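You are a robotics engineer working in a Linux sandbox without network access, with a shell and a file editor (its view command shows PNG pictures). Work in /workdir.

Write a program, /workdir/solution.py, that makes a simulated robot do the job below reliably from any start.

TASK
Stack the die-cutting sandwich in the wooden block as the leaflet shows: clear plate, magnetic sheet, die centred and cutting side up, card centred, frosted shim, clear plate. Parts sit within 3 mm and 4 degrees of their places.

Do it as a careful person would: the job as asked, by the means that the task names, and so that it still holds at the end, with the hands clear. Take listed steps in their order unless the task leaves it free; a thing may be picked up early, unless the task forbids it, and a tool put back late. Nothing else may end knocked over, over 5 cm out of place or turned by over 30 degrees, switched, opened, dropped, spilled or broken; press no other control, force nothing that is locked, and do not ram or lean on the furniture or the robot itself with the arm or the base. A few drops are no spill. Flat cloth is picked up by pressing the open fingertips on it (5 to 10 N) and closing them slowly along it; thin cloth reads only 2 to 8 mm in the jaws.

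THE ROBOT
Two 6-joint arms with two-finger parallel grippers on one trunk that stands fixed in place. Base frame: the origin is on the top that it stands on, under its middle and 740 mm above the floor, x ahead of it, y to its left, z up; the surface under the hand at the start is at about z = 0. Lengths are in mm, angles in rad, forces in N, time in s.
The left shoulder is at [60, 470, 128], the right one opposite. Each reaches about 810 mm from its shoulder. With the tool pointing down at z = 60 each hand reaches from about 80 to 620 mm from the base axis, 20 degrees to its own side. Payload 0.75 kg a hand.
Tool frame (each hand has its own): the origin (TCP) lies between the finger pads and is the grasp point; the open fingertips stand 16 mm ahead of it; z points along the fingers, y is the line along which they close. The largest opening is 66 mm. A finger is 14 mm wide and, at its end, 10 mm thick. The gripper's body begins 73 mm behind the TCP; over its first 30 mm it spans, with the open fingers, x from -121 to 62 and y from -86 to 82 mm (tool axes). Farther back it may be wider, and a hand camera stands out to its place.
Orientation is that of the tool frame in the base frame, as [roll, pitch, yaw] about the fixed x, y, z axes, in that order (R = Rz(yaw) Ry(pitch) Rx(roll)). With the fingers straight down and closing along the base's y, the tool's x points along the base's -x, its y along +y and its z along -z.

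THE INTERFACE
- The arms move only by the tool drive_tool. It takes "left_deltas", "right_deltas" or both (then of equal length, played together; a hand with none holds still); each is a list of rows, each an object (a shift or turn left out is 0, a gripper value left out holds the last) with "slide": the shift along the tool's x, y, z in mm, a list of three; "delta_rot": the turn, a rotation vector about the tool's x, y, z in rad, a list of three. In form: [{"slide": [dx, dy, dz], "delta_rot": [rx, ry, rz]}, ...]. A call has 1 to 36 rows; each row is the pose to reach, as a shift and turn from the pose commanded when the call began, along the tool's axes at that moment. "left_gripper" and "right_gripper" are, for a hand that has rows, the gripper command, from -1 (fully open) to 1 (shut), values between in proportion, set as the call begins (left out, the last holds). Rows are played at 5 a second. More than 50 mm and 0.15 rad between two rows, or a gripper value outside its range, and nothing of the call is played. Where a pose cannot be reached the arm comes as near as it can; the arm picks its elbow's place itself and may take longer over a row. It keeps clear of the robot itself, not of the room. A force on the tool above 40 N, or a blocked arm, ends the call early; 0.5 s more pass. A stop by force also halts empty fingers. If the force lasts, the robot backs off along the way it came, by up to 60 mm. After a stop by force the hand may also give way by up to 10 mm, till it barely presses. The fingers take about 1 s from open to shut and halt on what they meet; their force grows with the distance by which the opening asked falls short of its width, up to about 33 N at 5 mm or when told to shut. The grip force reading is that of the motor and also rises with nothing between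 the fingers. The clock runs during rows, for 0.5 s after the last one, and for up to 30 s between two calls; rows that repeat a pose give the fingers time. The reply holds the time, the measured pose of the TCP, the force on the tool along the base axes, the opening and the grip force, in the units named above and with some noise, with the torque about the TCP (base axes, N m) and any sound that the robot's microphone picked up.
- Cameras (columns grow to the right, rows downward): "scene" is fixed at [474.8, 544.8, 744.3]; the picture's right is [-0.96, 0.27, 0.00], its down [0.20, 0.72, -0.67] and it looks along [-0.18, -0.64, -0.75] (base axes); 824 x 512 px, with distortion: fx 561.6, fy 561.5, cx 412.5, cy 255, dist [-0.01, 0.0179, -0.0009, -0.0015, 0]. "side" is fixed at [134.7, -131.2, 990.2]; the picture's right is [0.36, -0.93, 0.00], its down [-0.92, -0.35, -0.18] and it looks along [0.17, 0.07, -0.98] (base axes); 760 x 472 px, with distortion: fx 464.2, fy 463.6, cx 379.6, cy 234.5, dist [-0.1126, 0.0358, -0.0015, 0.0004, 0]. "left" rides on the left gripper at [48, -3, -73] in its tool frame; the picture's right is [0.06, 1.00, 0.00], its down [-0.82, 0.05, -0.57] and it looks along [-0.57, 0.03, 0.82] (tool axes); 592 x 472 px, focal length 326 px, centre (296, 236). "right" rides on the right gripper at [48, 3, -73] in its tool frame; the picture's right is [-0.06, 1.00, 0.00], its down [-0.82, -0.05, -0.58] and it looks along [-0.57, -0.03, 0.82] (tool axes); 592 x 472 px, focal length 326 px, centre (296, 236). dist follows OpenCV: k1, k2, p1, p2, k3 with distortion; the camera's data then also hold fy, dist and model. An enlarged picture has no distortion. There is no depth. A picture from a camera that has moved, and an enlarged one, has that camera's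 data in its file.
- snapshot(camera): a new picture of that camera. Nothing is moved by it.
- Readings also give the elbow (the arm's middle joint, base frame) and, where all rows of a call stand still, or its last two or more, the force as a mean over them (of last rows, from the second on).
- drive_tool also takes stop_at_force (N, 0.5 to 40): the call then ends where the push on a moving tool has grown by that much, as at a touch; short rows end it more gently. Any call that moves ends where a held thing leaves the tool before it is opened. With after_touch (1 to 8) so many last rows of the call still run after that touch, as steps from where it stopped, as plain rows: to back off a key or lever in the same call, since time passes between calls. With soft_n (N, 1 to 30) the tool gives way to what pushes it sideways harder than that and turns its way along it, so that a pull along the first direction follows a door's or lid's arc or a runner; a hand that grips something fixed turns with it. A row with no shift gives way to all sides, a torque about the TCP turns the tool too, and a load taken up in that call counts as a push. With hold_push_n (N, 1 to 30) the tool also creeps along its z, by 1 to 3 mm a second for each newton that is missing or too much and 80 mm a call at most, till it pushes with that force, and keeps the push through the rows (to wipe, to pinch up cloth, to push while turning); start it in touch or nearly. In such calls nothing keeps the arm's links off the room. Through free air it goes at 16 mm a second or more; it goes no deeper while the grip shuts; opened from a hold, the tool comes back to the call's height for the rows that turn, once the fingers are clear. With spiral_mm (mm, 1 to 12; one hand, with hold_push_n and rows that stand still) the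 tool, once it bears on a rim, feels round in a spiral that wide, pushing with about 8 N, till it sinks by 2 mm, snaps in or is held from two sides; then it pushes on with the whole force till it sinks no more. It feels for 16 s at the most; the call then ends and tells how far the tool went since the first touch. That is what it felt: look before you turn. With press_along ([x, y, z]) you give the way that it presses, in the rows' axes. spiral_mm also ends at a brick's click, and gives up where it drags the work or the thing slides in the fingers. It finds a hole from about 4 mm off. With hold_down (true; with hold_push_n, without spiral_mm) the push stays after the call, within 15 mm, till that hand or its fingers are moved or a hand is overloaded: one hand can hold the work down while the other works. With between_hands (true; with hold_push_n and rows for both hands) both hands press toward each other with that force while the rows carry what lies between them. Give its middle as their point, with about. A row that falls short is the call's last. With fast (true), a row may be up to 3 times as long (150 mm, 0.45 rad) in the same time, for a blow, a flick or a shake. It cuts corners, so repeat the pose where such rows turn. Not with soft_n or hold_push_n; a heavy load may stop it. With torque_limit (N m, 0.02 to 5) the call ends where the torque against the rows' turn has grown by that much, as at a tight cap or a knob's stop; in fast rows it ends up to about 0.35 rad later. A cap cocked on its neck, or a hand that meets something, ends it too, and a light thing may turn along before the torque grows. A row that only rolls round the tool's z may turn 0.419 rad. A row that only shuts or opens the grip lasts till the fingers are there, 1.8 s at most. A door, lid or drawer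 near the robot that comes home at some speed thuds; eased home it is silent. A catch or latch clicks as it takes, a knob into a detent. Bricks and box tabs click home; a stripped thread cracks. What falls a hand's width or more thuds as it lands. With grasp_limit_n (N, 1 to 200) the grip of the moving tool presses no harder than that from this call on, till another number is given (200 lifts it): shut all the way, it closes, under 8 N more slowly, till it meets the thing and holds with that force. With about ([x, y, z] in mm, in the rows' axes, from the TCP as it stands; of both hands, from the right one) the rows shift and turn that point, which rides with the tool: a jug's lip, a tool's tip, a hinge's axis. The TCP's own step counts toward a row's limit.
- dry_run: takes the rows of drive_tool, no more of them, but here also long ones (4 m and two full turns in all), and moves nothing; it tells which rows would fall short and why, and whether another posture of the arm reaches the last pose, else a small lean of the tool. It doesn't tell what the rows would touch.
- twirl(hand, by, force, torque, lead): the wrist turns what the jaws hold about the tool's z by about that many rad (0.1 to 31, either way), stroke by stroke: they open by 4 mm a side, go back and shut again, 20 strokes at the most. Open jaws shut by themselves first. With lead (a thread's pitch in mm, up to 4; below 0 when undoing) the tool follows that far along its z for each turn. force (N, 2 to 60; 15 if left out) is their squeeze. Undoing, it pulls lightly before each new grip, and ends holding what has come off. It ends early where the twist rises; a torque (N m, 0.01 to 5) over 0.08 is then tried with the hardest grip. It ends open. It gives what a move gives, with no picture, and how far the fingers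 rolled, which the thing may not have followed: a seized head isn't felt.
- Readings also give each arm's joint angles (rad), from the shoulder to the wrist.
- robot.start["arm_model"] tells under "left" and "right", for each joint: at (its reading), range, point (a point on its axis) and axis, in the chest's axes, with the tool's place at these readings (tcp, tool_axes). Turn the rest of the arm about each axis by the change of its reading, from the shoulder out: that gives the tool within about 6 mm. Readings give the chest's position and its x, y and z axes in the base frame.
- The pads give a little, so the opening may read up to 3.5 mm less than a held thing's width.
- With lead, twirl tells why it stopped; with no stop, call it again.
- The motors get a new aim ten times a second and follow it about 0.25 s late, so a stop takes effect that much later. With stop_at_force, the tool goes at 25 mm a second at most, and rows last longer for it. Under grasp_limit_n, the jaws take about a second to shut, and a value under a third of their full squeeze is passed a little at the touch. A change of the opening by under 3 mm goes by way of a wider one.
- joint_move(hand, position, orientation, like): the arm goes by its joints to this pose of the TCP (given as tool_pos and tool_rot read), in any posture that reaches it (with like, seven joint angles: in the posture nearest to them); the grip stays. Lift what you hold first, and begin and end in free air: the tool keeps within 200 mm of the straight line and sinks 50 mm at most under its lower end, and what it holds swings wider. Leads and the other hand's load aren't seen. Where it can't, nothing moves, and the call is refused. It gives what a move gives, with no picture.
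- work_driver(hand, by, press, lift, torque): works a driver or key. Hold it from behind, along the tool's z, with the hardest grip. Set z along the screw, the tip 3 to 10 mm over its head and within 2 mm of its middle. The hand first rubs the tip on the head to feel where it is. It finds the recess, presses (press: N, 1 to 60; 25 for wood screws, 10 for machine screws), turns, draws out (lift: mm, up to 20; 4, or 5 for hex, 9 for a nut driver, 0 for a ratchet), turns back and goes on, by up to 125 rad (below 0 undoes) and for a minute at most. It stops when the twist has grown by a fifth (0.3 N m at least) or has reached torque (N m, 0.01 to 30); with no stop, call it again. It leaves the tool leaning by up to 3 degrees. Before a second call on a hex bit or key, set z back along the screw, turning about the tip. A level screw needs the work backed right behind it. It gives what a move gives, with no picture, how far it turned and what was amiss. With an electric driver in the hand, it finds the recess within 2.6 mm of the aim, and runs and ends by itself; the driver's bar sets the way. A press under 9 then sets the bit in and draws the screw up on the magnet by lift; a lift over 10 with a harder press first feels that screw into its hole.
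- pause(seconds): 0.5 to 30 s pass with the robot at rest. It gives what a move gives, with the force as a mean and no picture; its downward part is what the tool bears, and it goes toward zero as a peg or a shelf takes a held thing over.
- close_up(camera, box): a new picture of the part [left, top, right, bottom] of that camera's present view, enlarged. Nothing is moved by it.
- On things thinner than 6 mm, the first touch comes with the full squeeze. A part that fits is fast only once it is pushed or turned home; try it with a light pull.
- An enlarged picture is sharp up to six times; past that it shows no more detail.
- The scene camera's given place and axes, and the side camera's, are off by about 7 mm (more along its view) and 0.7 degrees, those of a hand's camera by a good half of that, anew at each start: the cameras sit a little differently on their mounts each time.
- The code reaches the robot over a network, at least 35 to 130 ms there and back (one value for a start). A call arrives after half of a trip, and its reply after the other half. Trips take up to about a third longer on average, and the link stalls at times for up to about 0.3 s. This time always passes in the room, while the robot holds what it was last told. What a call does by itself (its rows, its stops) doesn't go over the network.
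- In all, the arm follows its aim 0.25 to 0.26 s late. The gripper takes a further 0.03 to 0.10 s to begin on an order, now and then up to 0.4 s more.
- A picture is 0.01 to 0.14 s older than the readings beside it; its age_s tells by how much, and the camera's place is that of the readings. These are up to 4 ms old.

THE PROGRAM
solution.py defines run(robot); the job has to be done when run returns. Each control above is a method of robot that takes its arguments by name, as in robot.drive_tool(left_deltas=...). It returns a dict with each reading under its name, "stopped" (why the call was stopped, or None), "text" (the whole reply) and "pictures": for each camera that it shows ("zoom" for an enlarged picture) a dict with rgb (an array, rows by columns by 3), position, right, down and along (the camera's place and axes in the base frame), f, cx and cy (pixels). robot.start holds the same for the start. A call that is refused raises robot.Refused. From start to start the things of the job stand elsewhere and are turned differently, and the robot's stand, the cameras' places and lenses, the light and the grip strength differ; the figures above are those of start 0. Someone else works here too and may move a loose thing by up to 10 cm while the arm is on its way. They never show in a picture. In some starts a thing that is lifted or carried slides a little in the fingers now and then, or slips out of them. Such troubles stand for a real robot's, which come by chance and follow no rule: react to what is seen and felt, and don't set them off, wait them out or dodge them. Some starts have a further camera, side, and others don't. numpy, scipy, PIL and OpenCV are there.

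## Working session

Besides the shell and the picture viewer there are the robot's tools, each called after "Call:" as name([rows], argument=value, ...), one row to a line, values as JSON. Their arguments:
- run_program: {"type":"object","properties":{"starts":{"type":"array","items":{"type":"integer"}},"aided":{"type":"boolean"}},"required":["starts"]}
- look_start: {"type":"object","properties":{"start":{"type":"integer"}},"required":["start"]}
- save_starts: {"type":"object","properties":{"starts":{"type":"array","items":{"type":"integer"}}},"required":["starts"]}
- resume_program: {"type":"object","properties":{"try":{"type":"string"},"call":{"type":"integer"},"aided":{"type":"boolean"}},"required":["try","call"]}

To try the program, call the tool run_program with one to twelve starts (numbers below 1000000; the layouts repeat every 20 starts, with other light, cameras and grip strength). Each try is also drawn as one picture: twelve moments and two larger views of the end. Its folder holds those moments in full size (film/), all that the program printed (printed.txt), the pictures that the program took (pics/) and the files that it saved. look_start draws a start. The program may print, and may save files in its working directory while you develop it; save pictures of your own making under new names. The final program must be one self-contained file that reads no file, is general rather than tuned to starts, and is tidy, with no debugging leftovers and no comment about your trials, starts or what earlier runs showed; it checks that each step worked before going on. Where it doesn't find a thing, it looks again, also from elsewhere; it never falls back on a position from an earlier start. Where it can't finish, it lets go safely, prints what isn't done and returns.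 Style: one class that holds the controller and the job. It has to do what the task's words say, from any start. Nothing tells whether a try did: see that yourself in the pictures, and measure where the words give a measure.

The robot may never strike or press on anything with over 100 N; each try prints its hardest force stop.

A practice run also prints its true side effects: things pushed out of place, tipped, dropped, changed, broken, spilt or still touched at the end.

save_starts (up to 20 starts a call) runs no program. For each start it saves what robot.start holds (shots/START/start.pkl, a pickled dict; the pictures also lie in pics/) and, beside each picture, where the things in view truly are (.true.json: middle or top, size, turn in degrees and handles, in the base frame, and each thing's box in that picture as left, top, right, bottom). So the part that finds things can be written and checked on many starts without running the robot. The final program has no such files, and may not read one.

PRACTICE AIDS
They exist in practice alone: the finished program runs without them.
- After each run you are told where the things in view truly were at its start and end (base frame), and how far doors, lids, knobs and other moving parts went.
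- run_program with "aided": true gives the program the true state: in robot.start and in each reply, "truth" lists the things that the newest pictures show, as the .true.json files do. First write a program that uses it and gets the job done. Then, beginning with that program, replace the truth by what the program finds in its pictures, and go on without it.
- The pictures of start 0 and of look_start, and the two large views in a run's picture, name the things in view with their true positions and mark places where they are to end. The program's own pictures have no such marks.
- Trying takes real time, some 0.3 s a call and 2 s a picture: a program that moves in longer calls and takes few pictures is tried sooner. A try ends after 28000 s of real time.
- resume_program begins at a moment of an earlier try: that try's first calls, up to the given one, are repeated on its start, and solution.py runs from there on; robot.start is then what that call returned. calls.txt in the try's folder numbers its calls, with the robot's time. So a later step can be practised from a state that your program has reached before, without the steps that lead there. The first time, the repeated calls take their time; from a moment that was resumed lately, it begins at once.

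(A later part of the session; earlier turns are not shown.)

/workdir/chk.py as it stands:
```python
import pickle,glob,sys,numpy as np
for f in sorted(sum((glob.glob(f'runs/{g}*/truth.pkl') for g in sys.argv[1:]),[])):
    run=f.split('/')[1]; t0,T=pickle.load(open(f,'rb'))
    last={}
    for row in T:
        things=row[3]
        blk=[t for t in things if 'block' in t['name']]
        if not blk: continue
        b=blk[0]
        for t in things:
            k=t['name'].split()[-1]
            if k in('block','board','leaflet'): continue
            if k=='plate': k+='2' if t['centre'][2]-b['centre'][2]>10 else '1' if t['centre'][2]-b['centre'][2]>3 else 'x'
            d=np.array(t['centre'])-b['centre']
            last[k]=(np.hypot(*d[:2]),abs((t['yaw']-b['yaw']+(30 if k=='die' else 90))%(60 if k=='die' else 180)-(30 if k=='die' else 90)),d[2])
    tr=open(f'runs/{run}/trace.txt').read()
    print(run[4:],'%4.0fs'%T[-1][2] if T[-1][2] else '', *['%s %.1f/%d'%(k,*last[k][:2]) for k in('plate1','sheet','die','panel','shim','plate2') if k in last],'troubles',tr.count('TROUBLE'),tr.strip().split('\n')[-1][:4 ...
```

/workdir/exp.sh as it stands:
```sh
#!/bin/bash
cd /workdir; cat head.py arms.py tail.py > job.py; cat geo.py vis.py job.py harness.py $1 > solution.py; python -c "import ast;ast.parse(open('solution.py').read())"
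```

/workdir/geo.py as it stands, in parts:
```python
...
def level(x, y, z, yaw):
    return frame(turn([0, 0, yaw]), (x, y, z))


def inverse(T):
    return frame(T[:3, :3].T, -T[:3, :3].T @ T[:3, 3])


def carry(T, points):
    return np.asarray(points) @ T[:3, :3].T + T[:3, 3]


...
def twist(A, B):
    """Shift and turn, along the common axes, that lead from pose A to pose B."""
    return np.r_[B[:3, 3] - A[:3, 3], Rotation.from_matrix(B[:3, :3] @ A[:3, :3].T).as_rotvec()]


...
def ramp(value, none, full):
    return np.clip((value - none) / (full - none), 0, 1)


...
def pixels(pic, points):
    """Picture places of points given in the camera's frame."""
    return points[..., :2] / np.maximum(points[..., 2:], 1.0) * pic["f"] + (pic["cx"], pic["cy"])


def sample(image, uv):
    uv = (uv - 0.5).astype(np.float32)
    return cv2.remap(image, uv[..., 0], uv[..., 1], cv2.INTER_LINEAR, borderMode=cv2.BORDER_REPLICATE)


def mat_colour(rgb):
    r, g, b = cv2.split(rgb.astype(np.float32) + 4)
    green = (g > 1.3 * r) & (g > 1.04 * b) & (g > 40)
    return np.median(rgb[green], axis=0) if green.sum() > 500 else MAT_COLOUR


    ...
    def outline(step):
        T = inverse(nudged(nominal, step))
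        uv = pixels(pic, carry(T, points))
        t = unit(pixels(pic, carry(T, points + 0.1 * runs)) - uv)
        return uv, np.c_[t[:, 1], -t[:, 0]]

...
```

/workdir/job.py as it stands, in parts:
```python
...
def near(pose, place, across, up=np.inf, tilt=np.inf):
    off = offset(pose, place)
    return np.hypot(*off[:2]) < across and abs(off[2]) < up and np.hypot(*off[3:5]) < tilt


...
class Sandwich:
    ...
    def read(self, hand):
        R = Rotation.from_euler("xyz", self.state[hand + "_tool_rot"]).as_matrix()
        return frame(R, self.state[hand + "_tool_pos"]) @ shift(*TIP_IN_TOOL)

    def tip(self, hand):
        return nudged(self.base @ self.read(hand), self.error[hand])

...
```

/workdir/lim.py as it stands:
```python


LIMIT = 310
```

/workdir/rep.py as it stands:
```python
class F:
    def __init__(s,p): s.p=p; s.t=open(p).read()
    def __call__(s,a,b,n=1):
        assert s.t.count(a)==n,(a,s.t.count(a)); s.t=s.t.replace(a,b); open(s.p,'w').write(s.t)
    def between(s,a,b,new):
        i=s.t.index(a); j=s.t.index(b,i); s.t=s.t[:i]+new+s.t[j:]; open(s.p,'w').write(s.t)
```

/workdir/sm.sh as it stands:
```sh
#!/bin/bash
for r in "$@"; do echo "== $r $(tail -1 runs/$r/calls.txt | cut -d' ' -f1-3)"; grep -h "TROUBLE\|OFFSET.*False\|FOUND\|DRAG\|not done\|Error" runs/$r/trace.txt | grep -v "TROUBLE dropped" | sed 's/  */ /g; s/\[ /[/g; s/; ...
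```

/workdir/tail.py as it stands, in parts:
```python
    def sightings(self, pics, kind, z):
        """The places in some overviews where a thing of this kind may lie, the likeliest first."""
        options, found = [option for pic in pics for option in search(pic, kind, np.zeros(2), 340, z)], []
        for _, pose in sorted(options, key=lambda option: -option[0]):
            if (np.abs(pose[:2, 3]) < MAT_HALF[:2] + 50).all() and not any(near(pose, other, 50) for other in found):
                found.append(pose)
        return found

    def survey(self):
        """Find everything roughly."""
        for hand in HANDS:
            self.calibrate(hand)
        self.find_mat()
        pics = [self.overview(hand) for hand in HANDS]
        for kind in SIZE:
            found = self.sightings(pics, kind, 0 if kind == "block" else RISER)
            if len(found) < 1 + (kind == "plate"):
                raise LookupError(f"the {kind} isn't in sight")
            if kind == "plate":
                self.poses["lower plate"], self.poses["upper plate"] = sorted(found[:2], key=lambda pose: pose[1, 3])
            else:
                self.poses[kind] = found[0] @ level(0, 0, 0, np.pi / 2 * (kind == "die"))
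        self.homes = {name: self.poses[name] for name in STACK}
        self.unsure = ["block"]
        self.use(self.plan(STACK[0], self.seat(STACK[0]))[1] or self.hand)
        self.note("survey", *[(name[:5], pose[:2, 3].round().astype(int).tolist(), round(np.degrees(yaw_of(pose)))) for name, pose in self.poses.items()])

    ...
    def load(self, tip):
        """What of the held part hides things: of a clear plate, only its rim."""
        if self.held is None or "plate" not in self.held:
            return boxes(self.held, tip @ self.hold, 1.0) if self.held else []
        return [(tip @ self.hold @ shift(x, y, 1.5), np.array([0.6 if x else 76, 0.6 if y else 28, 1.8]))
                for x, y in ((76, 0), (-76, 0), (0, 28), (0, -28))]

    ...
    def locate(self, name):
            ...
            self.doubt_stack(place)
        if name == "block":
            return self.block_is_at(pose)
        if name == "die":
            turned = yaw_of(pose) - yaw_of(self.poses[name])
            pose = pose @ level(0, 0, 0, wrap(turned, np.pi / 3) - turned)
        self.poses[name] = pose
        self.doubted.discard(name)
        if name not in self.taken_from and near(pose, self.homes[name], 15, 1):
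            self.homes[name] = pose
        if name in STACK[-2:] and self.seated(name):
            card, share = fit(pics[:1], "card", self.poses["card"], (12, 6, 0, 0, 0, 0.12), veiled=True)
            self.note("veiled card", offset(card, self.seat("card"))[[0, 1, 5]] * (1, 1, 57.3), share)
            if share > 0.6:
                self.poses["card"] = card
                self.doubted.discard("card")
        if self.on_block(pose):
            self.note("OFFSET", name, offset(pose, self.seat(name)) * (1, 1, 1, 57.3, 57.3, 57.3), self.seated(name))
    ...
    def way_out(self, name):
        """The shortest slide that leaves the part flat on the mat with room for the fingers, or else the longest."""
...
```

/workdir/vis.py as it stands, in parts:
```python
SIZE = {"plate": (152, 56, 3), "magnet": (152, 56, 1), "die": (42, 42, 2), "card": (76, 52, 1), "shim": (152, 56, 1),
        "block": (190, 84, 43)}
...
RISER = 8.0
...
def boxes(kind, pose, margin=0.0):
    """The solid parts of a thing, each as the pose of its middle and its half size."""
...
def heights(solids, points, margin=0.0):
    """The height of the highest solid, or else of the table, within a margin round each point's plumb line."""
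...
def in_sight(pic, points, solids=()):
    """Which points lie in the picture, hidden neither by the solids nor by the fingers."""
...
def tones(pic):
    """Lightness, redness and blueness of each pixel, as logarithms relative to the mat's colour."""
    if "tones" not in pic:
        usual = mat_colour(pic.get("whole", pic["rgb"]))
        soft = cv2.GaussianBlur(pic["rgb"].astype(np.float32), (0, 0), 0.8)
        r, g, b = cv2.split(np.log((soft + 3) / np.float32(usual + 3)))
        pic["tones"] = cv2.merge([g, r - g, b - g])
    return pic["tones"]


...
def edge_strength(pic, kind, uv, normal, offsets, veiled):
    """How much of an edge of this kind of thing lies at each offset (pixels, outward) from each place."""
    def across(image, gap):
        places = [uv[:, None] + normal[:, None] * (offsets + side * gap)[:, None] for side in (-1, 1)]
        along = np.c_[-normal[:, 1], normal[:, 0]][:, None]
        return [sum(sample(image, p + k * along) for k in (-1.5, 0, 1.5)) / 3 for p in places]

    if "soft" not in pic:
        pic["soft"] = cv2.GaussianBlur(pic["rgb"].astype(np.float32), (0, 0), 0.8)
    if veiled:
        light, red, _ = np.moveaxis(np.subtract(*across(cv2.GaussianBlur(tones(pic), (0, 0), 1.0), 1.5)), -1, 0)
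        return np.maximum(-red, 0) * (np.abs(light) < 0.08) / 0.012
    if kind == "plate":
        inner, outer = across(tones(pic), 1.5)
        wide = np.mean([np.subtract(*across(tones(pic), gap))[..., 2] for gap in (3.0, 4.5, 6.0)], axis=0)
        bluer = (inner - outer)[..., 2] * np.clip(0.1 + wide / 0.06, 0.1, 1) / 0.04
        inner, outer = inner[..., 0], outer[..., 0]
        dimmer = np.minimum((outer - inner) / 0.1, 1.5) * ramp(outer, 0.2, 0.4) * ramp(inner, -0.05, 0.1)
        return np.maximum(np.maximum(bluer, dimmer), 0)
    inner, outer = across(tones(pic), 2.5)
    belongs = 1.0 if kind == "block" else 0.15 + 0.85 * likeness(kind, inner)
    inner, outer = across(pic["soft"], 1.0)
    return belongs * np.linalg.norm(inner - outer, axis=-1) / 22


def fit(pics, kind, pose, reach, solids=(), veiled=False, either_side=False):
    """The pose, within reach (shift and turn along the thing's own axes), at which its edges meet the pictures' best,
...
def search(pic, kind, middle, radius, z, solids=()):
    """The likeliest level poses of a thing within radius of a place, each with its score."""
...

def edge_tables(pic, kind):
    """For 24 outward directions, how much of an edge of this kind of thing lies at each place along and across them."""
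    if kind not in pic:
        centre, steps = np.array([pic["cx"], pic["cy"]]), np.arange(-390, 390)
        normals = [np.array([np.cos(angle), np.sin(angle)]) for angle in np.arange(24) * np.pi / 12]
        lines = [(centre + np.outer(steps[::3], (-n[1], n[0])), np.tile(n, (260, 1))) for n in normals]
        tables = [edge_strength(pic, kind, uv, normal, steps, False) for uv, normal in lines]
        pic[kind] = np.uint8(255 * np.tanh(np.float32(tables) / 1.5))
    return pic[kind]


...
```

```bash
cd /workdir && cp vis.py vis_v9.py && cp tail.py tail_v10.py && cat > ed2.py <<'EOF'
from rep import F
r=F('vis.py')
r('''        inner, outer = inner[..., 0], outer[..., 0]
''','''        glare = max(np.log(pic["mat"][1] / 145), 0)  # in an overexposed picture nothing is much lighter than the mat
        inner, outer = inner[..., 0] + glare, outer[..., 0] + glare
''')
r('''        usual = mat_colour(pic.get("whole", pic["rgb"]))
''','''        pic["mat"] = mat_colour(pic.get("whole", pic["rgb"]))
''')
r('np.float32(usual + 3)','np.float32(pic["mat"] + 3)')
r('''def edge_tables(''','''def on_risers(pic, pose):
    """How much, from 0 to 1, wood shows through a clear plate where its two risers would be."""
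    points = carry(pose, [(end + x, y, 0) for end in (-45, 45) for x in range(-8, 9, 2) for y in range(-12, 13, 6)])
    light, red, _ = sample(tones(pic), pixels(pic, carry(inverse(pic["pose"]), points))[None])[0].T
    wood = ramp(red, 0.3, 0.5) * ramp(light, -0.3, 0) * in_sight(pic, points)
    return wood.reshape(2, 9, 5).mean(2).max(1).min()


def edge_tables(''')
r=F('tail.py')
r('''        options, found = [option for pic in pics for option in search(pic, kind, np.zeros(2), 340, z)], []
''','''        found, raised = [], kind == "plate" and z == RISER
        options = [(score + 0.5 * raised * on_risers(pic, pose), pose)
                   for pic in pics for score, pose in search(pic, kind, np.zeros(2), 340, z)]
''')
r('''        """Find everything roughly."""''','''        """Find everything roughly, the plainest things first. Nothing lies on anything else yet."""''')
r('''        for kind in SIZE:
            found = self.sightings(pics, kind, 0 if kind == "block" else RISER)
''','''        taken = []
        for kind in ("block", "magnet", "die", "card", "shim", "plate"):
            found = [pose for pose in self.sightings(pics, kind, 0 if kind == "block" else RISER)
                     if heights(taken, carry(pose, outline(kind, (0, 0, 1000))[0]), -8).max() < 0]
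''')
r('''                self.poses[kind] = found[0] @ level(0, 0, 0, np.pi / 2 * (kind == "die"))
''','''                self.poses[kind] = found[0] @ level(0, 0, 0, np.pi / 2 * (kind == "die"))
                taken += boxes(kind, self.poses[kind])
''')
r('''        if name not in self.taken_from and near(pose, self.homes[name], 15, 1):
''','''        if name not in self.taken_from and near(pose, self.homes[name], np.inf, 1, 0.04):
''')
EOF
python ed2.py; cat > t60.py <<'EOF'
import pickle, glob, sys, numpy as np
np.set_printoptions(precision=1,suppress=True,linewidth=200)
L=pickle.load(open('runs/066_start805/log000.pkl','rb'))
for v in sys.argv[1:]:
    G={}; exec(open('geo.py').read()+open(v).read(),G); globals().update(G); print(v)
    hold=L[7]['hold']
    for i in (3,5,6,7,8,9,10,11):
        e=L[i]; pics=[dict(p) for p in e['pics']]
        if e['held']:
            b=e['tip']@hold
            p,s=fit(pics,'plate',b,(2,0.5,0.7,0,0.02,0.01))
            q=fit(pics[:1],'plate',b,(10,1,8,0.05,0.15,0.03))[0]; q,m=fit(pics,'plate',q,(1.5,0.5,0.7,0,0.02,0.01))
            k=np.r_[1,1,1,57.3,57.3,57.3]
            print(i,len(pics),twist(np.eye(4),inverse(b)@p)*k,round(s,2),'slid',twist(np.eye(4),inverse(b)@q)*k,round(m,2), mat_colour(pics[0]['rgb']))
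        else:
            p,s=fit(pics,'plate',e['poses']['lower plate'],(12,12,0,0,0,0.12)); print(i,p[:3,3],round(s,2))
EOF
time python t60.py vis_v9.py vis.py
```

```text
vis_v9.py
3 [ -74.7 -209.8    8. ] 0.82
5 [ -74.8 -209.5    8. ] 0.79
6 1 [-0.1  0.   0.   0.  -0.   0. ] 0.77 slid [ 0.  -0.1  0.   0.5  0.   0. ] 0.83 [105. 190. 156.]
7 2 [ 0.2  0.1  0.2  0.   0.3 -0.1] 0.08 slid [-3.8  0.1  2.3  4.8 -4.8  2.1] 0.65 [128. 228. 187.]
8 2 [-0.3  0.  -0.  -0.  -2.8 -0. ] 0.88 slid [-0.4  0.1 -0.1 -0.6 -2.9 -0. ] 0.88 [127. 222. 183.]
9 1 [ 2.7  0.   0.3 -0.  -2.  -0. ] 0.23 slid [ 4.6 -0.5  0.8  4.6 -2.1  0.1] 0.77 [140. 243. 203.]
10 2 [-0.3  0.   0.1  0.  -2.1  0.1] 0.53 slid [15.6  0.   0.7  0.2 -2.2  0.1] 0.23 [127. 225. 186.]
11 2 [-0.5 -0.1 -0.4  0.   3.3  0.4] 0.73 slid [-0.2  0.2  0.4  0.3  4.2  0. ] 0.84 [125. 219. 181.]
vis.py
3 [ -74.7 -209.8    8. ] 0.7
5 [ -74.8 -209.5    8. ] 0.87
6 1 [-0. -0. -0.  0.  0. -0.] 0.77 slid [ 0.1 -0.1 -0.   0.4  0.  -0. ] 0.83 [105. 190. 156.]
7 2 [-0.1  0.1  0.2  0.   0.3 -0. ] 0.73 slid [10.7 -0.4  0.4  3.6  0.2 -0. ] 0.73 [128. 228. 187.]
8 2 [-0.3  0.  -0.   0.  -2.8 -0. ] 0.89 slid [-0.4  0.1 -0.1 -0.6 -2.9 -0. ] 0.88 [127. 222. 183.]
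9 1 [ 0.1 -0.   0.1  0.  -1.6 -0.1] 0.17 slid [ 4.5 -0.6  0.8  4.6 -2.1  0.1] 0.77 [140. 243. 203.]
10 2 [-0.3  0.   0.1  0.  -2.1  0.1] 0.86 slid [-0.6 -0.   0.1  0.4 -2.1  0.1] 0.85 [127. 225. 186.]
11 2 [-0.5 -0.1 -0.4  0.   3.3  0.4] 0.72 slid [-0.2  0.2  0.4  0.3  4.2  0. ] 0.92 [125. 219. 181.]
real	0m7.081s
user	0m12.720s
sys	0m0.624s
```

```bash
cd /workdir && cat > t61.py <<'EOF'
import glob,re,numpy as np
np.set_printoptions(precision=1,suppress=True,linewidth=200)
for f in sorted(glob.glob('runs/0[4-6][0-9]_*/trace.txt')):
    if '805' in f: continue
    part=None; n=0
    for l in open(f):
        m=re.search(r'shut (\w+(?: plate)?) ',l)
        if m: part=m.group(1)
        m=re.search(r'slid\? \[(.*)\] (\S+) (\S+)',l)
        if m and float(m.group(2))>float(m.group(3))+0.25 and float(m.group(2))>0.45:
            v=np.array(m.group(1).split(),float)
            if 'plate' in part or abs(v[3])>2.5: print(f[5:17],l.split()[0],part,v,m.group(2),m.group(3))
EOF
python t61.py | tail -40
```

```text
046_start305 231 lower plate [-10.8   0.5  -1.5  -6.7  -0.   -0. ] 1.0 0.4
046_start305 278 lower plate [ 0.6 -0.1 -5.2  0.2 -0.9  0.3] 0.99 0.22
046_start305 1611 upper plate [-0.4 -0.1 -2.3  0.4 -3.1 -0. ] 1.0 0.69
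047_start403 79 lower plate [-0.1  0.6 -2.5  0.4 -1.8 -0.6] 0.9 0.48
047_start403 381 upper plate [-0.6 -0.2 -4.4 -0.  -1.1 -0.2] 0.79 0.44
047_start406 77 lower plate [-0.3 -0.1 -4.7 -1.3 -0.8 -0.5] 0.97 0.3
047_start406 96 lower plate [ 0.1  0.2 -3.5 -0.2 -0.8 -0.1] 1.0 0.69
047_start410 342 upper plate [-0.7 -0.  -9.6 -0.  -4.2  0.2] 1.0 0.1
047_start411 76 lower plate [-0.9  0.  -5.1 -0.5  3.5 -0.3] 0.93 0.0
047_start411 82 lower plate [-0.3 -0.4 -2.6  2.3  2.1  0.1] 0.72 0.0
047_start411 88 lower plate [ 0.6  1.   2.1 -2.1 -3.1 -0.6] 0.81 0.2
047_start411 1277 upper plate [-1.9  0.1  1.6 -2.7  0.5  0.7] 1.0 0.67
047_start416 82 lower plate [-1.3 -0.  -5.2  0.1  3.2 -0.8] 1.0 0.02
047_start416 89 lower plate [ 0.5  0.1  0.7 -1.  -6.9  0.2] 1.0 0.21
047_start417 75 lower plate [ 1.5  0.1 -5.3 -0.8  3.1 -0.5] 0.99 0.0
047_start417 81 lower plate [-2.3  0.  -3.8  1.2  2.5  0.1] 0.87 0.1
048_start410 78 lower plate [ 3.1  0.  -8.   0.6  5.   0.1] 0.9 0.0
049_start508 78 lower plate [ 1.  -0.1 -7.5 -0.5  3.9  0.3] 1.0 0.06
050_start523 73 lower plate [-1.3 -0.  -3.4  0.6 -1.7 -0.6] 0.89 0.48
050_start523 571 upper plate [-0.1 -0.1 -6.6  0.3 -2.4  0.2] 0.98 0.35
050_start528 77 lower plate [ 1.   0.  -2.6 -0.7  1.7 -0.2] 0.9 0.53
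050_start533 91 lower plate [ 5.7 -0.1 -0.2 -0.4  0.5 -0.3] 0.99 0.69
051_start520 1442 lower plate [-2.7 -1.5 -5.6 -4.2  0.6 -0.2] 0.92 0.57
051_start520 1467 lower plate [-0.2 -1.1 -6.5 -0.2 -0.2 -0.6] 0.83 0.43
059_start608 84 lower plate [-1.8 -0.  -6.7 -0.5  4.2 -0.6] 0.96 0.13
060_start704 104 lower plate [ 2.2 -0.  -2.9  0.2  3.7  0.4] 0.92 0.27
060_start717 76 lower plate [ 1.9  0.  -4.3 -0.1  2.3 -0.4] 0.85 0.03
060_start717 94 lower plate [-0.1 -0.  -6.3  0.4  6.8  0. ] 0.91 0.07
060_start717 186 lower plate [ 1.2  0.1 -7.   0.3  4.1 -0.1] 0.95 0.15
060_start717 527 upper plate [-0.5 -0.1 -6.5 -0.2 -1.5 -0.4] 0.98 0.19
060_start729 103 lower plate [-0.   0.1 -8.8 -0.  -2.1 -0.4] 0.82 0.02
060_start729 120 lower plate [18.3  0.6  0.2 -4.7  0.1 -0. ] 0.83 0.52
060_start729 126 lower plate [-18.3  -0.6   1.7   3.8   5.6  -0.5] 0.78 0.08
060_start729 135 lower plate [ 1.7  0.4  1.  -2.7  0.5 -0. ] 0.88 0.6
060_start729 141 lower plate [ 4.6  0.4  0.4 -4.1  0.2  0.1] 0.88 0.23
060_start729 150 lower plate [-6.4 -0.9 -0.3  5.4  7.   0.6] 0.97 0.12
060_start729 169 lower plate [-0.3  0.1 -2.9  2.2 -1.2  0.3] 1.0 0.65
061_start719 424 card [ 0.8 -0.3  6.  -6.4  2.4 -0.2] 0.73 0.0
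061_start728 493 card [ 0.1  0.1  2.4  4.1  0.3 -0.5] 0.9 0.0
061_start728 673 card [ 0.4 -0.2  2.9 -3.6  0.  -0.5] 0.75 0.0
```

```bash
cd /workdir && cat > t62.py <<'EOF'
import pickle, glob, sys, numpy as np
np.set_printoptions(precision=1,suppress=True,linewidth=200)
exec(open('geo.py').read()+open('vis.py').read())
k=np.r_[1,1,1,57.3,57.3,57.3]
def see(pics,tip,hold,new):
    b=tip@hold
    p,s=fit(pics,'plate',b,(2,0.5,0.7,0,0.02,0.01))
    if s<0.7:
        q=fit(pics[:1],'plate',b,(10,1,8,0.02 if new else 0.05,0.15,0.03))[0]; q,m=fit(pics,'plate',q,(1.5,0.5,0.7,0,0.02,0.01))
        if m>s+0.25 and (not new or abs((inverse(tip)@q)[2,1])<0.04): p,s=q,m
    return (inverse(tip)@p if s>0.45 else hold),s
for run in sys.argv[1:]:
    L=pickle.load(open(glob.glob(f'runs/{run}/log000.pkl')[0],'rb')); print(run)
    H=None
    for i,e in enumerate(L[:14]):
        if e['held']!='lower plate' or 'view' in e['who']:
            if e['held'] is None: H=None
            continue
        if H is None: h0=e['hold']; H=[h0,h0]
        row=[]
        for new in (0,1):
            H[new],s=see([dict(p) for p in e['pics']],e['tip'],H[new],new)
            row+= [twist(np.eye(4),inverse(h0)@H[new])*k,round(s,2)]
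        print('  ',i,*row)
EOF
time (OMP_NUM_THREADS=1 timeout 100 python t62.py 066_start805 060_start729 047_start411 047_start406 > tmp/a.txt & OMP_NUM_THREADS=1 timeout 100 python t62.py 060_start717 047_start417 047_start416 060_start704 049_start508; wait; cat tmp/a.txt)
```

```text
060_start717
   6 [ 1.9  0.  -4.3 -0.1  2.3 -0.4] 0.85 [ 1.8  0.  -4.3 -0.1  2.3 -0.4] 0.84
   7 [ 1.2  0.  -4.2 -0.1  2.2 -0.4] 0.78 [ 1.1  0.  -4.1 -0.1  2.2 -0.4] 0.78
   8 [ 0.7  0.  -4.1 -0.1  2.  -0.4] 0.96 [ 0.7  0.  -4.1 -0.1  2.  -0.4] 0.96
   9 [  0.4   0.  -10.4   0.3   8.8  -0.4] 0.91 [  0.4   0.  -10.4   0.2   8.8  -0.3] 0.91
047_start417
   6 [ 1.5  0.1 -5.3 -0.8  3.1 -0.5] 0.99 [ 1.4  0.1 -5.3 -0.6  3.1 -0.4] 0.97
   7 [-1.   0.1 -9.   0.4  5.6 -0.5] 0.87 [-0.9  0.1 -9.   0.1  5.6 -0.5] 0.87
   8 [-0.6 -0.  -9.2  0.4  5.2 -0.4] 0.96 [-0.5  0.  -9.3  0.1  5.2 -0.4] 0.96
   9 [ 1.2 -0.2 -9.5  0.4  4.7 -0.6] 0.85 [ 1.1 -0.2 -9.5  0.1  4.7 -0.6] 0.87
   10 [ 0.3 -0.1 -9.5  0.4  4.3 -0.4] 0.85 [ 0.2 -0.1 -9.5  0.1  4.2 -0.4] 0.86
   11 [-0.5 -0.  -9.2  0.4  4.3 -0.4] 0.94 [-0.5  0.  -9.2  0.1  4.4 -0.4] 0.94
047_start416
   6 [ 0.6  0.  -0.2 -0.  -0.   0.2] 0.94 [ 0.6  0.  -0.2 -0.  -0.   0.2] 0.94
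   7 [-0.7 -0.  -5.4  0.1  3.1 -0.6] 1.0 [-0.7 -0.  -5.4  0.   3.1 -0.6] 1.0
   8 [-0.1  0.1 -4.7 -1.  -3.8 -0.4] 1.0 [-0.1  0.  -4.7 -0.8 -3.7 -0.4] 1.0
060_start704
   6 [ 2.2 -0.  -2.8  0.2  3.7  0.4] 0.92 [ 2.2 -0.  -2.8  0.1  3.7  0.3] 0.92
   7 [ 0.9  0.1 -2.6  0.2  3.6  0.5] 0.81 [ 0.9  0.1 -2.6  0.1  3.6  0.5] 0.81
   8 [ 0.9 -0.  -2.5  0.2  3.5  0.4] 0.83 [ 0.9  0.  -2.5  0.1  3.6  0.4] 0.84
049_start508
   6 [ 1.  -0.2 -7.5 -0.5  3.9  0.3] 1.0 [ 0.9 -0.2 -7.5 -0.4  3.9  0.3] 1.0
   7 [ 1.8 -0.1 -7.5 -0.5  3.9  0.2] 0.86 [ 1.8 -0.1 -7.5 -0.4  3.9  0.2] 0.82
   8 [ 1.  -0.1 -7.4 -0.5  3.8  0.3] 0.96 [ 1.  -0.1 -7.4 -0.4  3.8  0.3] 0.95
066_start805
   6 [-0.8 -0.1  0.1 -0.   0.3  0.1] 0.77 [-0.8 -0.1  0.1 -0.   0.3  0.1] 0.77
   7 [-1.   0.   0.4 -0.   0.5  0.1] 0.73 [-1.   0.   0.4 -0.   0.5  0.1] 0.73
   8 [-1.2 -0.   0.1  0.  -2.5  0.1] 0.89 [-1.2 -0.   0.1  0.  -2.5  0.1] 0.89
   9 [ 3.7 -0.6  0.9  4.6 -1.8  0.2] 0.77 [-1.2 -0.   0.1  0.  -2.5  0.1] 0.4
   10 [14.7 -1.   1.8  8.4 -1.9  0.3] 0.73 [-1.3 -0.   0.2 -0.  -1.9  0.2] 0.87
   11 [ 0.8 -0.6  0.8  5.3  4.4 -0. ] 0.63 [-1.   0.1  0.5  0.2  4.5  0.2] 0.87
   12 [ 1.8 -1.1  2.3 10.2  4.9 -0.1] 0.83 [-2.   0.3  1.2  0.2  5.1  0.3] 0.57
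   13 [-0.5 -1.4  3.3 13.3  5.  -0.2] 0.83 [-1.2  0.3  1.1  0.2  5.   0.4] 0.48
060_start729
   9 [-0.   0.1 -8.8 -0.  -2.1 -0.4] 0.82 [-0.   0.1 -8.8  0.  -2.1 -0.4] 0.82
   10 [-0.   0.  -9.  -0.  -2.5 -0.2] 0.65 [-0.   0.  -9.   0.  -2.4 -0.2] 0.63
   12 [-0.2 -0.  -9.1 -0.  -2.5 -0.3] 1.0 [-0.2 -0.1 -9.1  0.  -2.5 -0.3] 1.0
   13 [18.1  0.5 -8.1 -4.7 -2.4 -0.4] 0.83 [-0.1 -0.  -9.1  0.  -2.5 -0.2] 0.52
047_start411
   6 [-0.9  0.  -5.1 -0.5  3.5 -0.3] 0.93 [-0.9  0.  -5.1 -0.4  3.5 -0.3] 0.93
   7 [-1.4 -0.4 -7.7  1.8  5.5 -0.3] 0.72 [-1.4 -0.  -7.7 -0.1  5.6 -0.2] 0.91
   8 [-0.6  0.5 -5.6 -0.3  2.4 -0.8] 0.81 [-1.9 -0.1 -7.1 -0.1  0.8 -0.2] 0.95
047_start406
   6 [-0.4 -0.1 -4.7 -1.3 -0.8 -0.5] 0.97 [-0.3 -0.1 -4.7 -1.  -0.8 -0.5] 0.97
   7 [-0.1 -0.1 -4.8 -1.3 -0.7 -0.4] 0.95 [-0.1 -0.2 -4.8 -1.  -0.7 -0.4] 0.96
   9 [ 0.   0.  -8.3 -1.5 -1.6 -0.5] 1.0 [ 0.  -0.  -8.3 -1.4 -1.6 -0.5] 1.0
real	0m17.557s
user	0m30.284s
sys	0m2.174s
```

```bash
cd /workdir && cat > ed3.py <<'EOF'
from rep import F
r=F('tail.py')
r('(10, 1, 8, 0.05, 0.15, 0.03)','(10, 1, 8, 0.02, 0.15, 0.03)')
r('''            if met > share + 0.25:
''','''            if met > share + 0.25 and abs(slid[:3, 2] @ tip[:3, 1]) < 0.04:  # between flat pads it stays square
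''')
r('''        way = self.way_out(name)
''','''        self.patience -= 6
        way = self.way_out(name)
''')
EOF
python ed3.py; sed -n 1,36p tail.py; python t57.py 2>&1 | grep "survey\|route" | head -3; echo -e "\n\nLIMIT = 900" > lim.py && ./exp.sh lim.py
```

```text
    def sightings(self, pics, kind, z):
        """The places in some overviews where a thing of this kind may lie, the likeliest first."""
        found, raised = [], kind == "plate" and z == RISER
        options = [(score + 0.5 * raised * on_risers(pic, pose), pose)
                   for pic in pics for score, pose in search(pic, kind, np.zeros(2), 340, z)]
        for _, pose in sorted(options, key=lambda option: -option[0]):
            if (np.abs(pose[:2, 3]) < MAT_HALF[:2] + 50).all() and not any(near(pose, other, 50) for other in found):
                found.append(pose)
        return found

    def survey(self):
        """Find everything roughly, the plainest things first. Nothing lies on anything else yet."""
        for hand in HANDS:
            self.calibrate(hand)
        self.find_mat()
        pics = [self.overview(hand) for hand in HANDS]
        taken = []
        for kind in ("block", "magnet", "die", "card", "shim", "plate"):
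            found = [pose for pose in self.sightings(pics, kind, 0 if kind == "block" else RISER)
                     if heights(taken, carry(pose, outline(kind, (0, 0, 1000))[0]), -8).max() < 0]
            if len(found) < 1 + (kind == "plate"):
                raise LookupError(f"the {kind} isn't in sight")
            if kind == "plate":
                self.poses["lower plate"], self.poses["upper plate"] = sorted(found[:2], key=lambda pose: pose[1, 3])
            else:
                self.poses[kind] = found[0] @ level(0, 0, 0, np.pi / 2 * (kind == "die"))
                taken += boxes(kind, self.poses[kind])
        self.homes = {name: self.poses[name] for name in STACK}
        self.unsure = ["block"]
        self.use(self.plan(STACK[0], self.seat(STACK[0]))[1] or self.hand)
        self.note("survey", *[(name[:5], pose[:2, 3].round().astype(int).tolist(), round(np.degrees(yaw_of(pose)))) for name, pose in self.poses.items()])

    # Where things are

    def solids(self, but, opaque=False):
        """What things can lie on and the hand can meet, or what hides things."""
   survey ('block', [-67, -57], 6) ('magne', [56, -210], 90) ('die', [75, 61], 90) ('card', [76, -46], 90) ('shim', [56, 210], 90) ('lower', [-76, -206], 90) ('upper', [-76, 208], 90)
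route ('left', 12)
route ('left', 12)
```

Call:
run_program(starts=[805,729,717,702], aided=true)

```text
start 805: the program ran to its end; ended at 527 s after 347 calls; force stops 0; side effects: none; picture: runs/067_start805/film.png
truly, at the start (base frame, mm): lay-up block middle [202.0, 20.0, 31.0], turned -174.0 degrees; narrow cutting plate middle [197.0, 284.0, 19.0], turned -91.0 degrees; narrow magnetic sheet middle [322.0, -137.0, 18.0], turned -91.0 degrees; snowflake die middle [345.0, 132.0, 18.0], turned -91.0 degrees; card panel middle [344.0, 27.0, 18.0], turned -91.0 degrees; narrow frosted shim middle [327.0, 283.0, 18.0], turned -91.0 degrees; narrow cutting plate middle [192.0, -136.0, 19.0], turned -91.0 degrees; green project board middle [270.0, 73.0, 9.0], turned -91.0 degrees; sandwich leaflet middle [537.0, 70.0, 133.0], turned -90.0 degrees
truly, at the end (base frame, mm): lay-up block middle [202.0, 19.0, 31.0], turned -174.0 degrees; narrow cutting plate middle [202.0, 19.0, 45.0], turned 6.0 degrees; narrow magnetic sheet middle [203.0, 20.0, 39.0], turned -174.0 degrees; snowflake die middle [203.0, 20.0, 40.0], turned -174.0 degrees; card panel middle [202.0, 20.0, 42.0], turned 6.0 degrees; narrow frosted shim middle [202.0, 19.0, 43.0], turned 6.0 degrees; narrow cutting plate middle [202.0, 19.0, 37.0], turned -174.0 degrees
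not done: []

start 729: the program ran to its end; ended at 435 s after 268 calls; force stops 0; side effects: none; picture: runs/067_start729/film.png
truly, at the start (base frame, mm): lay-up block middle [201.0, 49.0, 31.0], turned 171.0 degrees; narrow cutting plate middle [195.0, 280.0, 19.0], turned -90.0 degrees; narrow magnetic sheet middle [325.0, -140.0, 18.0], turned -90.0 degrees; snowflake die middle [345.0, 130.0, 18.0], turned -90.0 degrees; card panel middle [345.0, 25.0, 18.0], turned -90.0 degrees; narrow frosted shim middle [325.0, 280.0, 18.0], turned -90.0 degrees; narrow cutting plate middle [195.0, -140.0, 19.0], turned -90.0 degrees; sandwich leaflet middle [538.0, 56.0, 133.0], turned -89.0 degrees; green project board middle [270.0, 70.0, 9.0], turned -90.0 degrees
truly, at the end (base frame, mm): lay-up block middle [200.0, 49.0, 31.0], turned 171.0 degrees; narrow cutting plate middle [200.0, 50.0, 45.0], turned -9.0 degrees; narrow magnetic sheet middle [200.0, 50.0, 39.0], turned 171.0 degrees; snowflake die middle [201.0, 50.0, 40.0], turned 171.0 degrees; card panel middle [200.0, 49.0, 42.0], turned -9.0 degrees; narrow frosted shim middle [200.0, 49.0, 43.0], turned -9.0 degrees; narrow cutting plate middle [200.0, 49.0, 37.0], turned 171.0 degrees
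ROUBLE the right arm was stopped: stopped in row 9 (right hand): the held thing left the tool; the commanded pose is now the measured one
not done: []

start 717: the program ran to its end; ended at 908 s after 482 calls; force stops 0; side effects: none; picture: runs/067_start717/film.png
truly, at the start (base frame, mm): lay-up block middle [269.0, 40.0, 31.0], turned -81.0 degrees; narrow cutting plate middle [284.0, 230.0, 19.0], turned -91.0 degrees; narrow magnetic sheet middle [409.0, -192.0, 18.0], turned -91.0 degrees; snowflake die middle [432.0, 78.0, 18.0], turned -91.0 degrees; card panel middle [431.0, -27.0, 18.0], turned -91.0 degrees; narrow frosted shim middle [414.0, 228.0, 18.0], turned -91.0 degrees; narrow cutting plate middle [279.0, -190.0, 19.0], turned -91.0 degrees; green project board middle [356.0, 19.0, 9.0], turned -91.0 degrees; sandwich leaflet middle [641.0, 34.0, 133.0], turned -89.0 degrees
truly, at the end (base frame, mm): lay-up block middle [266.0, 44.0, 31.0], turned -79.0 degrees; narrow cutting plate middle [284.0, 230.0, 19.0], turned -91.0 degrees; narrow magnetic sheet middle [408.0, -192.0, 21.0], turned -90.0 degrees; snowflake die middle [448.0, 82.0, 17.0], turned -110.0 degrees; card panel middle [430.0, -28.0, 18.0], turned -90.0 degrees; narrow frosted shim middle [414.0, 228.0, 18.0], turned -91.0 degrees; narrow cutting plate middle [408.0, -193.0, 19.0], turned -90.0 degrees; green project board middle [356.0, 19.0, 9.0], turned -91.0 degrees; sandwich leaflet middle [641.0, 34.0, 133.0], turned -89.0 degrees
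d)["pictures"][hand]
          ~~~~~~~~~~~~~~~~~~~^^^^^^^^^^^^^
  File "solution.py", line 1548, in call
    raise KeyboardInterrupt
KeyboardInterrupt

start 702: the program ran to its end; ended at 340 s after 220 calls; force stops 0; side effects: none; picture: runs/067_start702/film.png
truly, at the start (base frame, mm): lay-up block middle [181.0, -30.0, 31.0], turned 87.0 degrees; narrow cutting plate middle [140.0, 190.0, 19.0], turned -89.0 degrees; narrow magnetic sheet middle [274.0, -229.0, 18.0], turned -89.0 degrees; snowflake die middle [292.0, 41.0, 18.0], turned -89.0 degrees; card panel middle [292.0, -64.0, 18.0], turned -89.0 degrees; narrow frosted shim middle [270.0, 191.0, 18.0], turned -89.0 degrees; narrow cutting plate middle [144.0, -230.0, 19.0], turned -89.0 degrees; sandwich leaflet middle [492.0, -1.0, 133.0], turned -91.0 degrees; green project board middle [217.0, -20.0, 9.0], turned -89.0 degrees
truly, at the end (base frame, mm): lay-up block middle [181.0, -30.0, 31.0], turned 87.0 degrees; narrow cutting plate middle [182.0, -29.0, 45.0], turned -93.0 degrees; narrow magnetic sheet middle [181.0, -29.0, 39.0], turned -93.0 degrees; snowflake die middle [180.0, -31.0, 40.0], turned -93.0 degrees; card panel middle [181.0, -31.0, 42.0], turned -93.0 degrees; narrow frosted shim middle [181.0, -30.0, 43.0], turned -93.0 degrees; narrow cutting plate middle [180.0, -29.0, 37.0], turned -93.0 degrees
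not done: []
```

```bash
cd /workdir; python chk.py 067; N=14 ./sm.sh $(ls runs | grep ^067); grep -h survey runs/067*/trace.txt | grep -v look | cut -c1-220
```

```text
start702  340s plate1 1.4/0 sheet 1.0/0 die 1.4/0 panel 1.0/0 shim 0.0/0 plate2 1.4/0 troubles 0 not done: []
start717  908s plate1 1.0/0 sheet 275.4/11 die 185.9/29 panel 179.1/11 shim 236.1/12 plate2 271.9/11 troubles 2 KeyboardInterrupt
start729  435s plate1 0.0/0 sheet 1.0/0 die 1.4/0 panel 0.0/0 shim 0.0/0 plate2 1.0/0 troubles 1 not done: []
start805  527s plate1 0.0/0 sheet 1.4/0 die 1.4/0 panel 1.0/0 shim 0.0/0 plate2 0.0/0 troubles 0 not done: []
== 067_start702 220 339.5 s
not done: []
== 067_start717 482 908.4 s
274 OFFSET die [-3.4 -1.53 0. 0. 0. -1.08] False
STOP 16 (left hand): the held thing left the tool
324 OFFSET die [-45.99 10.79 -0. 0. 0. -80.45] False
324 FOUND die #38-39 [-85, 66, 31] 20 0 TRUE ([-85, 65, 31], 20, 0)
440 OFFSET die [-0.14 -2.5 0. 0. 0. 0.14] False
483 OFFSET die [-3.73 -1.46 0. 0. 0. 0.56] False
621 OFFSET card [6.87 2.45 0.45 0.02 0.16 -0.71] False
621 FOUND card #75-76 [-93, 29, 33] -79 0 TRUE ([-93, 28, 33], -78, 0)
681 FOUND die #81-82 [-89, 25, 32] -79 2 TRUE ([-89, 23, 31], -79, 0)
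STOP 12 (left hand): the held thing left the tool
728 FOUND die #85-86 [91, 64, 7] 71 18 TRUE ([91, 65, 8], 71, 19)
770 FOUND magnet #87-89 [-91, 24, 30] -78 0 TRUE ([-90, 23, 30], -78, 0)
852 FOUND magnet #93-95 [55, -210, 11] 90 0 TRUE ([56, -210, 12], -89, 0)
908 FOUND lower plate #96-97 [-91, 23, 22] -78 38 TRUE ([-76, 210, 10], -90, 0)
== 067_start729 268 435.4 s
STOP 9 (right hand): the held thing left the tool
not done: []
== 067_start805 347 526.6 s
258 OFFSET die [4.7 -0.32 0. 0. 0. 0.71] False
391 FOUND card #47-48 [-67, -54, 32] 7 0 TRUE ([-67, -54, 33], 7, 0)
not done: []
16 survey ('block', [-35, -21], 84) ('magne', [56, -208], 90) ('die', [75, 61], 90) ('card', [76, -46], 90) ('shim', [56, 210], 90) ('lower', [-74, -202], 90) ('upper', [-74, 208], 90)
17 survey ('block', [-83, 7], 96) ('magne', [56, -210], 90) ('die', [75, 61], 90) ('card', [76, -44], 90) ('shim', [56, 210], 90) ('lower', [-74, -204], 90) ('upper', [-74, 208], 90)
18 survey ('block', [-65, -23], 168) ('magne', [56, -210], 90) ('die', [75, 61], 90) ('card', [76, -44], 90) ('shim', [56, 210], 90) ('lower', [-74, -204], 90) ('upper', [-74, 202], 90)
17 survey ('block', [-69, -57], 6) ('magne', [56, -210], 90) ('die', [75, 61], 90) ('card', [76, -48], 90) ('shim', [56, 210], 90) ('lower', [-74, -206], 90) ('upper', [-76, 208], 90)
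```

```bash
cd /workdir && awk '$1>=483 || />>/ && n>0 {n=1; print}' runs/067_start717/trace.txt | grep -v "glide\|align\|jaws\|plan \| rise" | sed 's/  */ /g; s/\[ /[/g' | cut -c1-175 | sed -n 22,125p
```

```text
 >> 96 drive_tool plate (0.8 -1.1) z [35.0, 38.0] yaw 0 tilt 0
 >> 111 drive_tool sheet (1.0 -0.2) z [46.0, 48.0] yaw 1 tilt 0
 >> 112 drive_tool sheet (1.0 -0.2) z [45.0, 46.0] yaw 1 tilt 0
 >> 113 drive_tool sheet (-0.2 -1.0) z [45.0, 46.0] yaw 1 tilt 0
 >> 114 drive_tool sheet (0.8 -1.1) z [44.0, 45.0] yaw 0 tilt 0
 >> 115 drive_tool sheet (0.8 -1.1) z [38.0, 39.0] yaw 0 tilt 0
 >> 160 drive_tool sheet (0.8 -1.1) z [38.0, 39.0] yaw 0 tilt 0
 >> 160 drive_tool die (-0.2 -1.0) z [45.0, 48.0] yaw 0 tilt 1
 >> 160 drive_tool plate (0.8 -1.1) z [35.0, 38.0] yaw 0 tilt 0
 >> 163 drive_tool block (270.0, 38.0, 31.0, -81.0, 0)
 >> 163 drive_tool die (-4.4 -2.3) z [39.0, 41.0] yaw -1 tilt 0
 >> 163 drive_tool plate (-1.1 -0.8) z [35.0, 38.0] yaw 0 tilt 0
 >> 164 drive_tool sheet (-0.2 -1.0) z [38.0, 39.0] yaw 0 tilt 0
 >> 164 drive_tool plate (-1.1 -0.8) z [35.0, 38.0] yaw 0 tilt 0
 >> 176 drive_tool block (269.0, 38.0, 31.0, -81.0, 0)
 >> 176 drive_tool sheet (0.0 0.0) z [38.0, 39.0] yaw 0 tilt 0
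 >> 176 drive_tool die (-4.0 0.6) z [39.0, 41.0] yaw -1 tilt 0
 >> 176 drive_tool plate (0.0 0.0) z [35.0, 38.0] yaw 0 tilt 0
 >> 183 drive_tool die (-1.1 -0.8) z [46.0, 48.0] yaw 0 tilt 0
 >> 184 drive_tool die (-1.1 -0.8) z [45.0, 47.0] yaw 0 tilt 0
 >> 186 drive_tool die (-1.1 -0.8) z [43.0, 45.0] yaw 0 tilt 0
 >> 187 drive_tool die (-1.0 0.2) z [41.0, 43.0] yaw 0 tilt 0
 >> 188 drive_tool sheet (-0.2 -1.0) z [38.0, 39.0] yaw 1 tilt 0
 >> 188 drive_tool die (-2.0 0.3) z [39.0, 41.0] yaw 0 tilt 0
 >> 189 drive_tool sheet (-0.2 -1.0) z [38.0, 39.0] yaw 0 tilt 0
 >> 190 drive_tool sheet (-0.2 -1.0) z [38.0, 39.0] yaw 1 tilt 0
 >> 190 drive_tool plate (0.0 0.0) z [35.0, 38.0] yaw 0 tilt 0
 >> 194 drive_tool sheet (-1.0 0.2) z [38.0, 39.0] yaw 1 tilt 0
TROUBLE the left arm was stopped: stopped in row 16 (left hand): the held thing left the tool; the commanded pose is now the measured one
 >> 212 drive_tool sheet (-1.0 0.2) z [38.0, 39.0] yaw 1 tilt 0
 >> 212 drive_tool plate (0.0 0.0) z [35.0, 38.0] yaw 0 tilt 0
 >> 213 drive_tool block (268.0, 39.0, 31.0, -80.0, 0)
 >> 213 drive_tool sheet (1.0 -0.2) z [38.0, 39.0] yaw 0 tilt 0
 >> 213 drive_tool plate (1.0 -0.2) z [35.0, 38.0] yaw 0 tilt 0
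 >> 262 drive_tool die (1.0 -0.2) z [46.0, 49.0] yaw 0 tilt 1
 >> 263 drive_tool die (1.0 -0.2) z [45.0, 48.0] yaw 0 tilt 1
 >> 265 drive_tool die (1.0 -0.2) z [44.0, 47.0] yaw 0 tilt 1
 >> 267 drive_tool die (-0.5 -3.0) z [39.0, 41.0] yaw 0 tilt 0
 >> 278 drive_tool sheet (1.0 -0.2) z [38.0, 39.0] yaw 0 tilt 0
 >> 278 drive_tool plate (1.0 -0.2) z [35.0, 38.0] yaw 0 tilt 0
 >> 280 drive_tool sheet (-1.0 0.2) z [38.0, 39.0] yaw 0 tilt 0
 >> 280 drive_tool die (0.5 -3.1) z [39.0, 41.0] yaw 1 tilt 0
 >> 280 drive_tool plate (-1.0 0.2) z [35.0, 38.0] yaw 0 tilt 0
 >> 281 drive_tool die (-0.5 -3.0) z [39.0, 41.0] yaw 1 tilt 0
 >> 282 drive_tool sheet (-1.0 0.2) z [38.0, 39.0] yaw 0 tilt 0
 >> 282 drive_tool plate (-1.0 0.2) z [35.0, 38.0] yaw 0 tilt 0
 >> 288 drive_tool die (-2.1 -0.6) z [44.0, 47.0] yaw 1 tilt 0
 >> 290 drive_tool die (-1.0 0.2) z [42.0, 44.0] yaw 1 tilt 0
 >> 291 drive_tool sheet (0.0 0.0) z [38.0, 39.0] yaw 0 tilt 0
 >> 291 drive_tool die (-1.0 0.2) z [40.0, 43.0] yaw 1 tilt 1
 >> 292 drive_tool die (-1.2 -0.8) z [40.0, 42.0] yaw 1 tilt 1
 >> 293 drive_tool die (-2.1 -0.6) z [40.0, 43.0] yaw 1 tilt 1
 >> 294 drive_tool die (-3.1 -0.5) z [40.0, 43.0] yaw 1 tilt 1
 >> 295 drive_tool die (-4.3 -1.3) z [39.0, 41.0] yaw 1 tilt 0
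483 look #59 c298 locate view True [0.19 4.9 0.34] [0.77 -1.09 0.62] tip [-97.9 75.16 100.43] gap 66.0
483 recognise die [-90.7 22.26 30. ] [0. 0. -78.64] 1.07
483 OFFSET die [-3.73 -1.46 0. 0. 0. 0.56] False
486 look #60 c300 locate view True [-0.01 4.84 0.47] [0.84 -0.98 0.67] tip [-98.5 75.26 100.46] gap 66.0
486 recognise magnet [-88.27 19.27 29. ] [0. 0. -79.] 1.0
486 OFFSET magnet [-0.34 0.35 0. 0. 0. 0.2 ] True
492 look #61 c302 pick hover True [-0.95 4.02 0.34] [0.58 -1.08 0.62] tip [-90.12 22.92 64.48] gap 54.1
494 look #62 c304 advance pick True [-0.96 3.95 0.31] [0.54 -0.98 0.51] tip [-90.49 21.99 41.47] gap 54.1
494 hover die [-90.63 22.72 30. ] 1.16
 >> 309 drive_tool sheet (0.0 0.0) z [38.0, 39.0] yaw 0 tilt 0
 >> 309 drive_tool plate (-1.0 0.2) z [35.0, 38.0] yaw 0 tilt 0
500 settle [-91.58 23.32 30.08]
500 depth die -0.09 0
 >> 310 drive_tool block (268.0, 40.0, 31.0, -80.0, 0)
 >> 310 drive_tool sheet (-1.0 0.2) z [38.0, 39.0] yaw 0 tilt 0
 >> 310 drive_tool plate (-1.0 0.2) z [35.0, 38.0] yaw 0 tilt 0
503 shut die 40.1 5.6 [-0.36 -1.33 0.39] 0
506 shut die 39.6 18.0 [-0.37 -1.37 0.4 ] 0
510 look #63 c314 place sight_in True [-1.05 3.96 0.49] [0.54 -1.02 0.61] tip [-90.3 19.06 48.86] gap 39.6
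510 held [-0.02 0.08 0.14 -0. -0. -0.24] 1.12 39.6
510 guide magnet [0.53 2.01 0. 0. 0. -0.01] 0.89
 >> 317 drive_tool die (-0.8 1.2) z [45.0, 48.0] yaw 0 tilt 0
 >> 318 drive_tool die (-2.0 0.3) z [42.0, 45.0] yaw 0 tilt 0
514 look #64 c319 place sight_in True [-1.03 3.92 0.45] [0.58 -1.05 0.45] tip [-89.69 22.2 33.66] gap 39.6
514 held [0.01 0.05 0.07 0. -0. 0.06] 1.1 39.6
514 guide magnet [-0.05 -0.01 0. 0. 0. -0. ] 1.0
 >> 321 drive_tool die (-1.0 0.2) z [41.0, 44.0] yaw 0 tilt 0
 >> 322 drive_tool block (268.0, 42.0, 31.0, -80.0, 0)
 >> 322 drive_tool sheet (-1.0 0.2) z [38.0, 39.0] yaw 0 tilt 0
 >> 322 drive_tool die (1.2 0.8) z [39.0, 42.0] yaw 0 tilt 1
 >> 322 drive_tool plate (0.0 0.0) z [35.0, 38.0] yaw 0 tilt 0
 >> 323 drive_tool die (0.0 0.0) z [39.0, 42.0] yaw 0 tilt 1
519 settle [-90.34 22.54 30.87]
519 gate die [0.73 -1.59 0.11] [-0.5 -0.53 -0.19]
528 look #65 c328 place sight_in True [-0.86 4.02 0.3 ] [0.61 -1.04 0.5 ] tip [-89.58 21.2 46.38] gap 39.6
528 held [0.23 0.67 0.05 0. 0. 0.3 ] 1.1 39.6
528 guide magnet [-0.64 1.68 0. 0. 0. -0. ] 0.78
 >> 330 drive_tool die (-1.2 -0.8) z [46.0, 50.0] yaw 0 tilt 2
 >> 331 drive_tool die (-1.2 -0.8) z [45.0, 49.0] yaw 0 tilt 1
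 >> 332 drive_tool die (-1.3 -1.8) z [44.0, 47.0] yaw 0 tilt 1
532 look #66 c333 place sight_in True [-0.97 4.08 0.45] [0.5 -1.07 0.51] tip [-91.96 23.68 35.36] gap 39.6
532 held [-0.08 -0.17 0.68 -0. -0. -0.05] 1.09 39.6
532 guide magnet [-0.04 0.14 0. 0. 0. 0. ] 0.84
 >> 334 drive_tool die (-2.0 0.3) z [41.0, 44.0] yaw 0 tilt 1
 >> 335 drive_tool die (-1.2 -0.8) z [39.0, 44.0] yaw 0 tilt 4
 >> 336 drive_tool die (-1.2 -0.8) z [39.0, 42.0] yaw 0 tilt 1
 >> 337 drive_tool sheet (0.0 0.0) z [38.0, 39.0] yaw 0 tilt 0
 >> 337 drive_tool die (-0.2 -1.0) z [39.0, 42.0] yaw 0 tilt 1
537 settle [-89.9 22.78 30.25]
537 gate die [-0.9 0.06 0.26] [-0.24 -0.23 -0.24]
```

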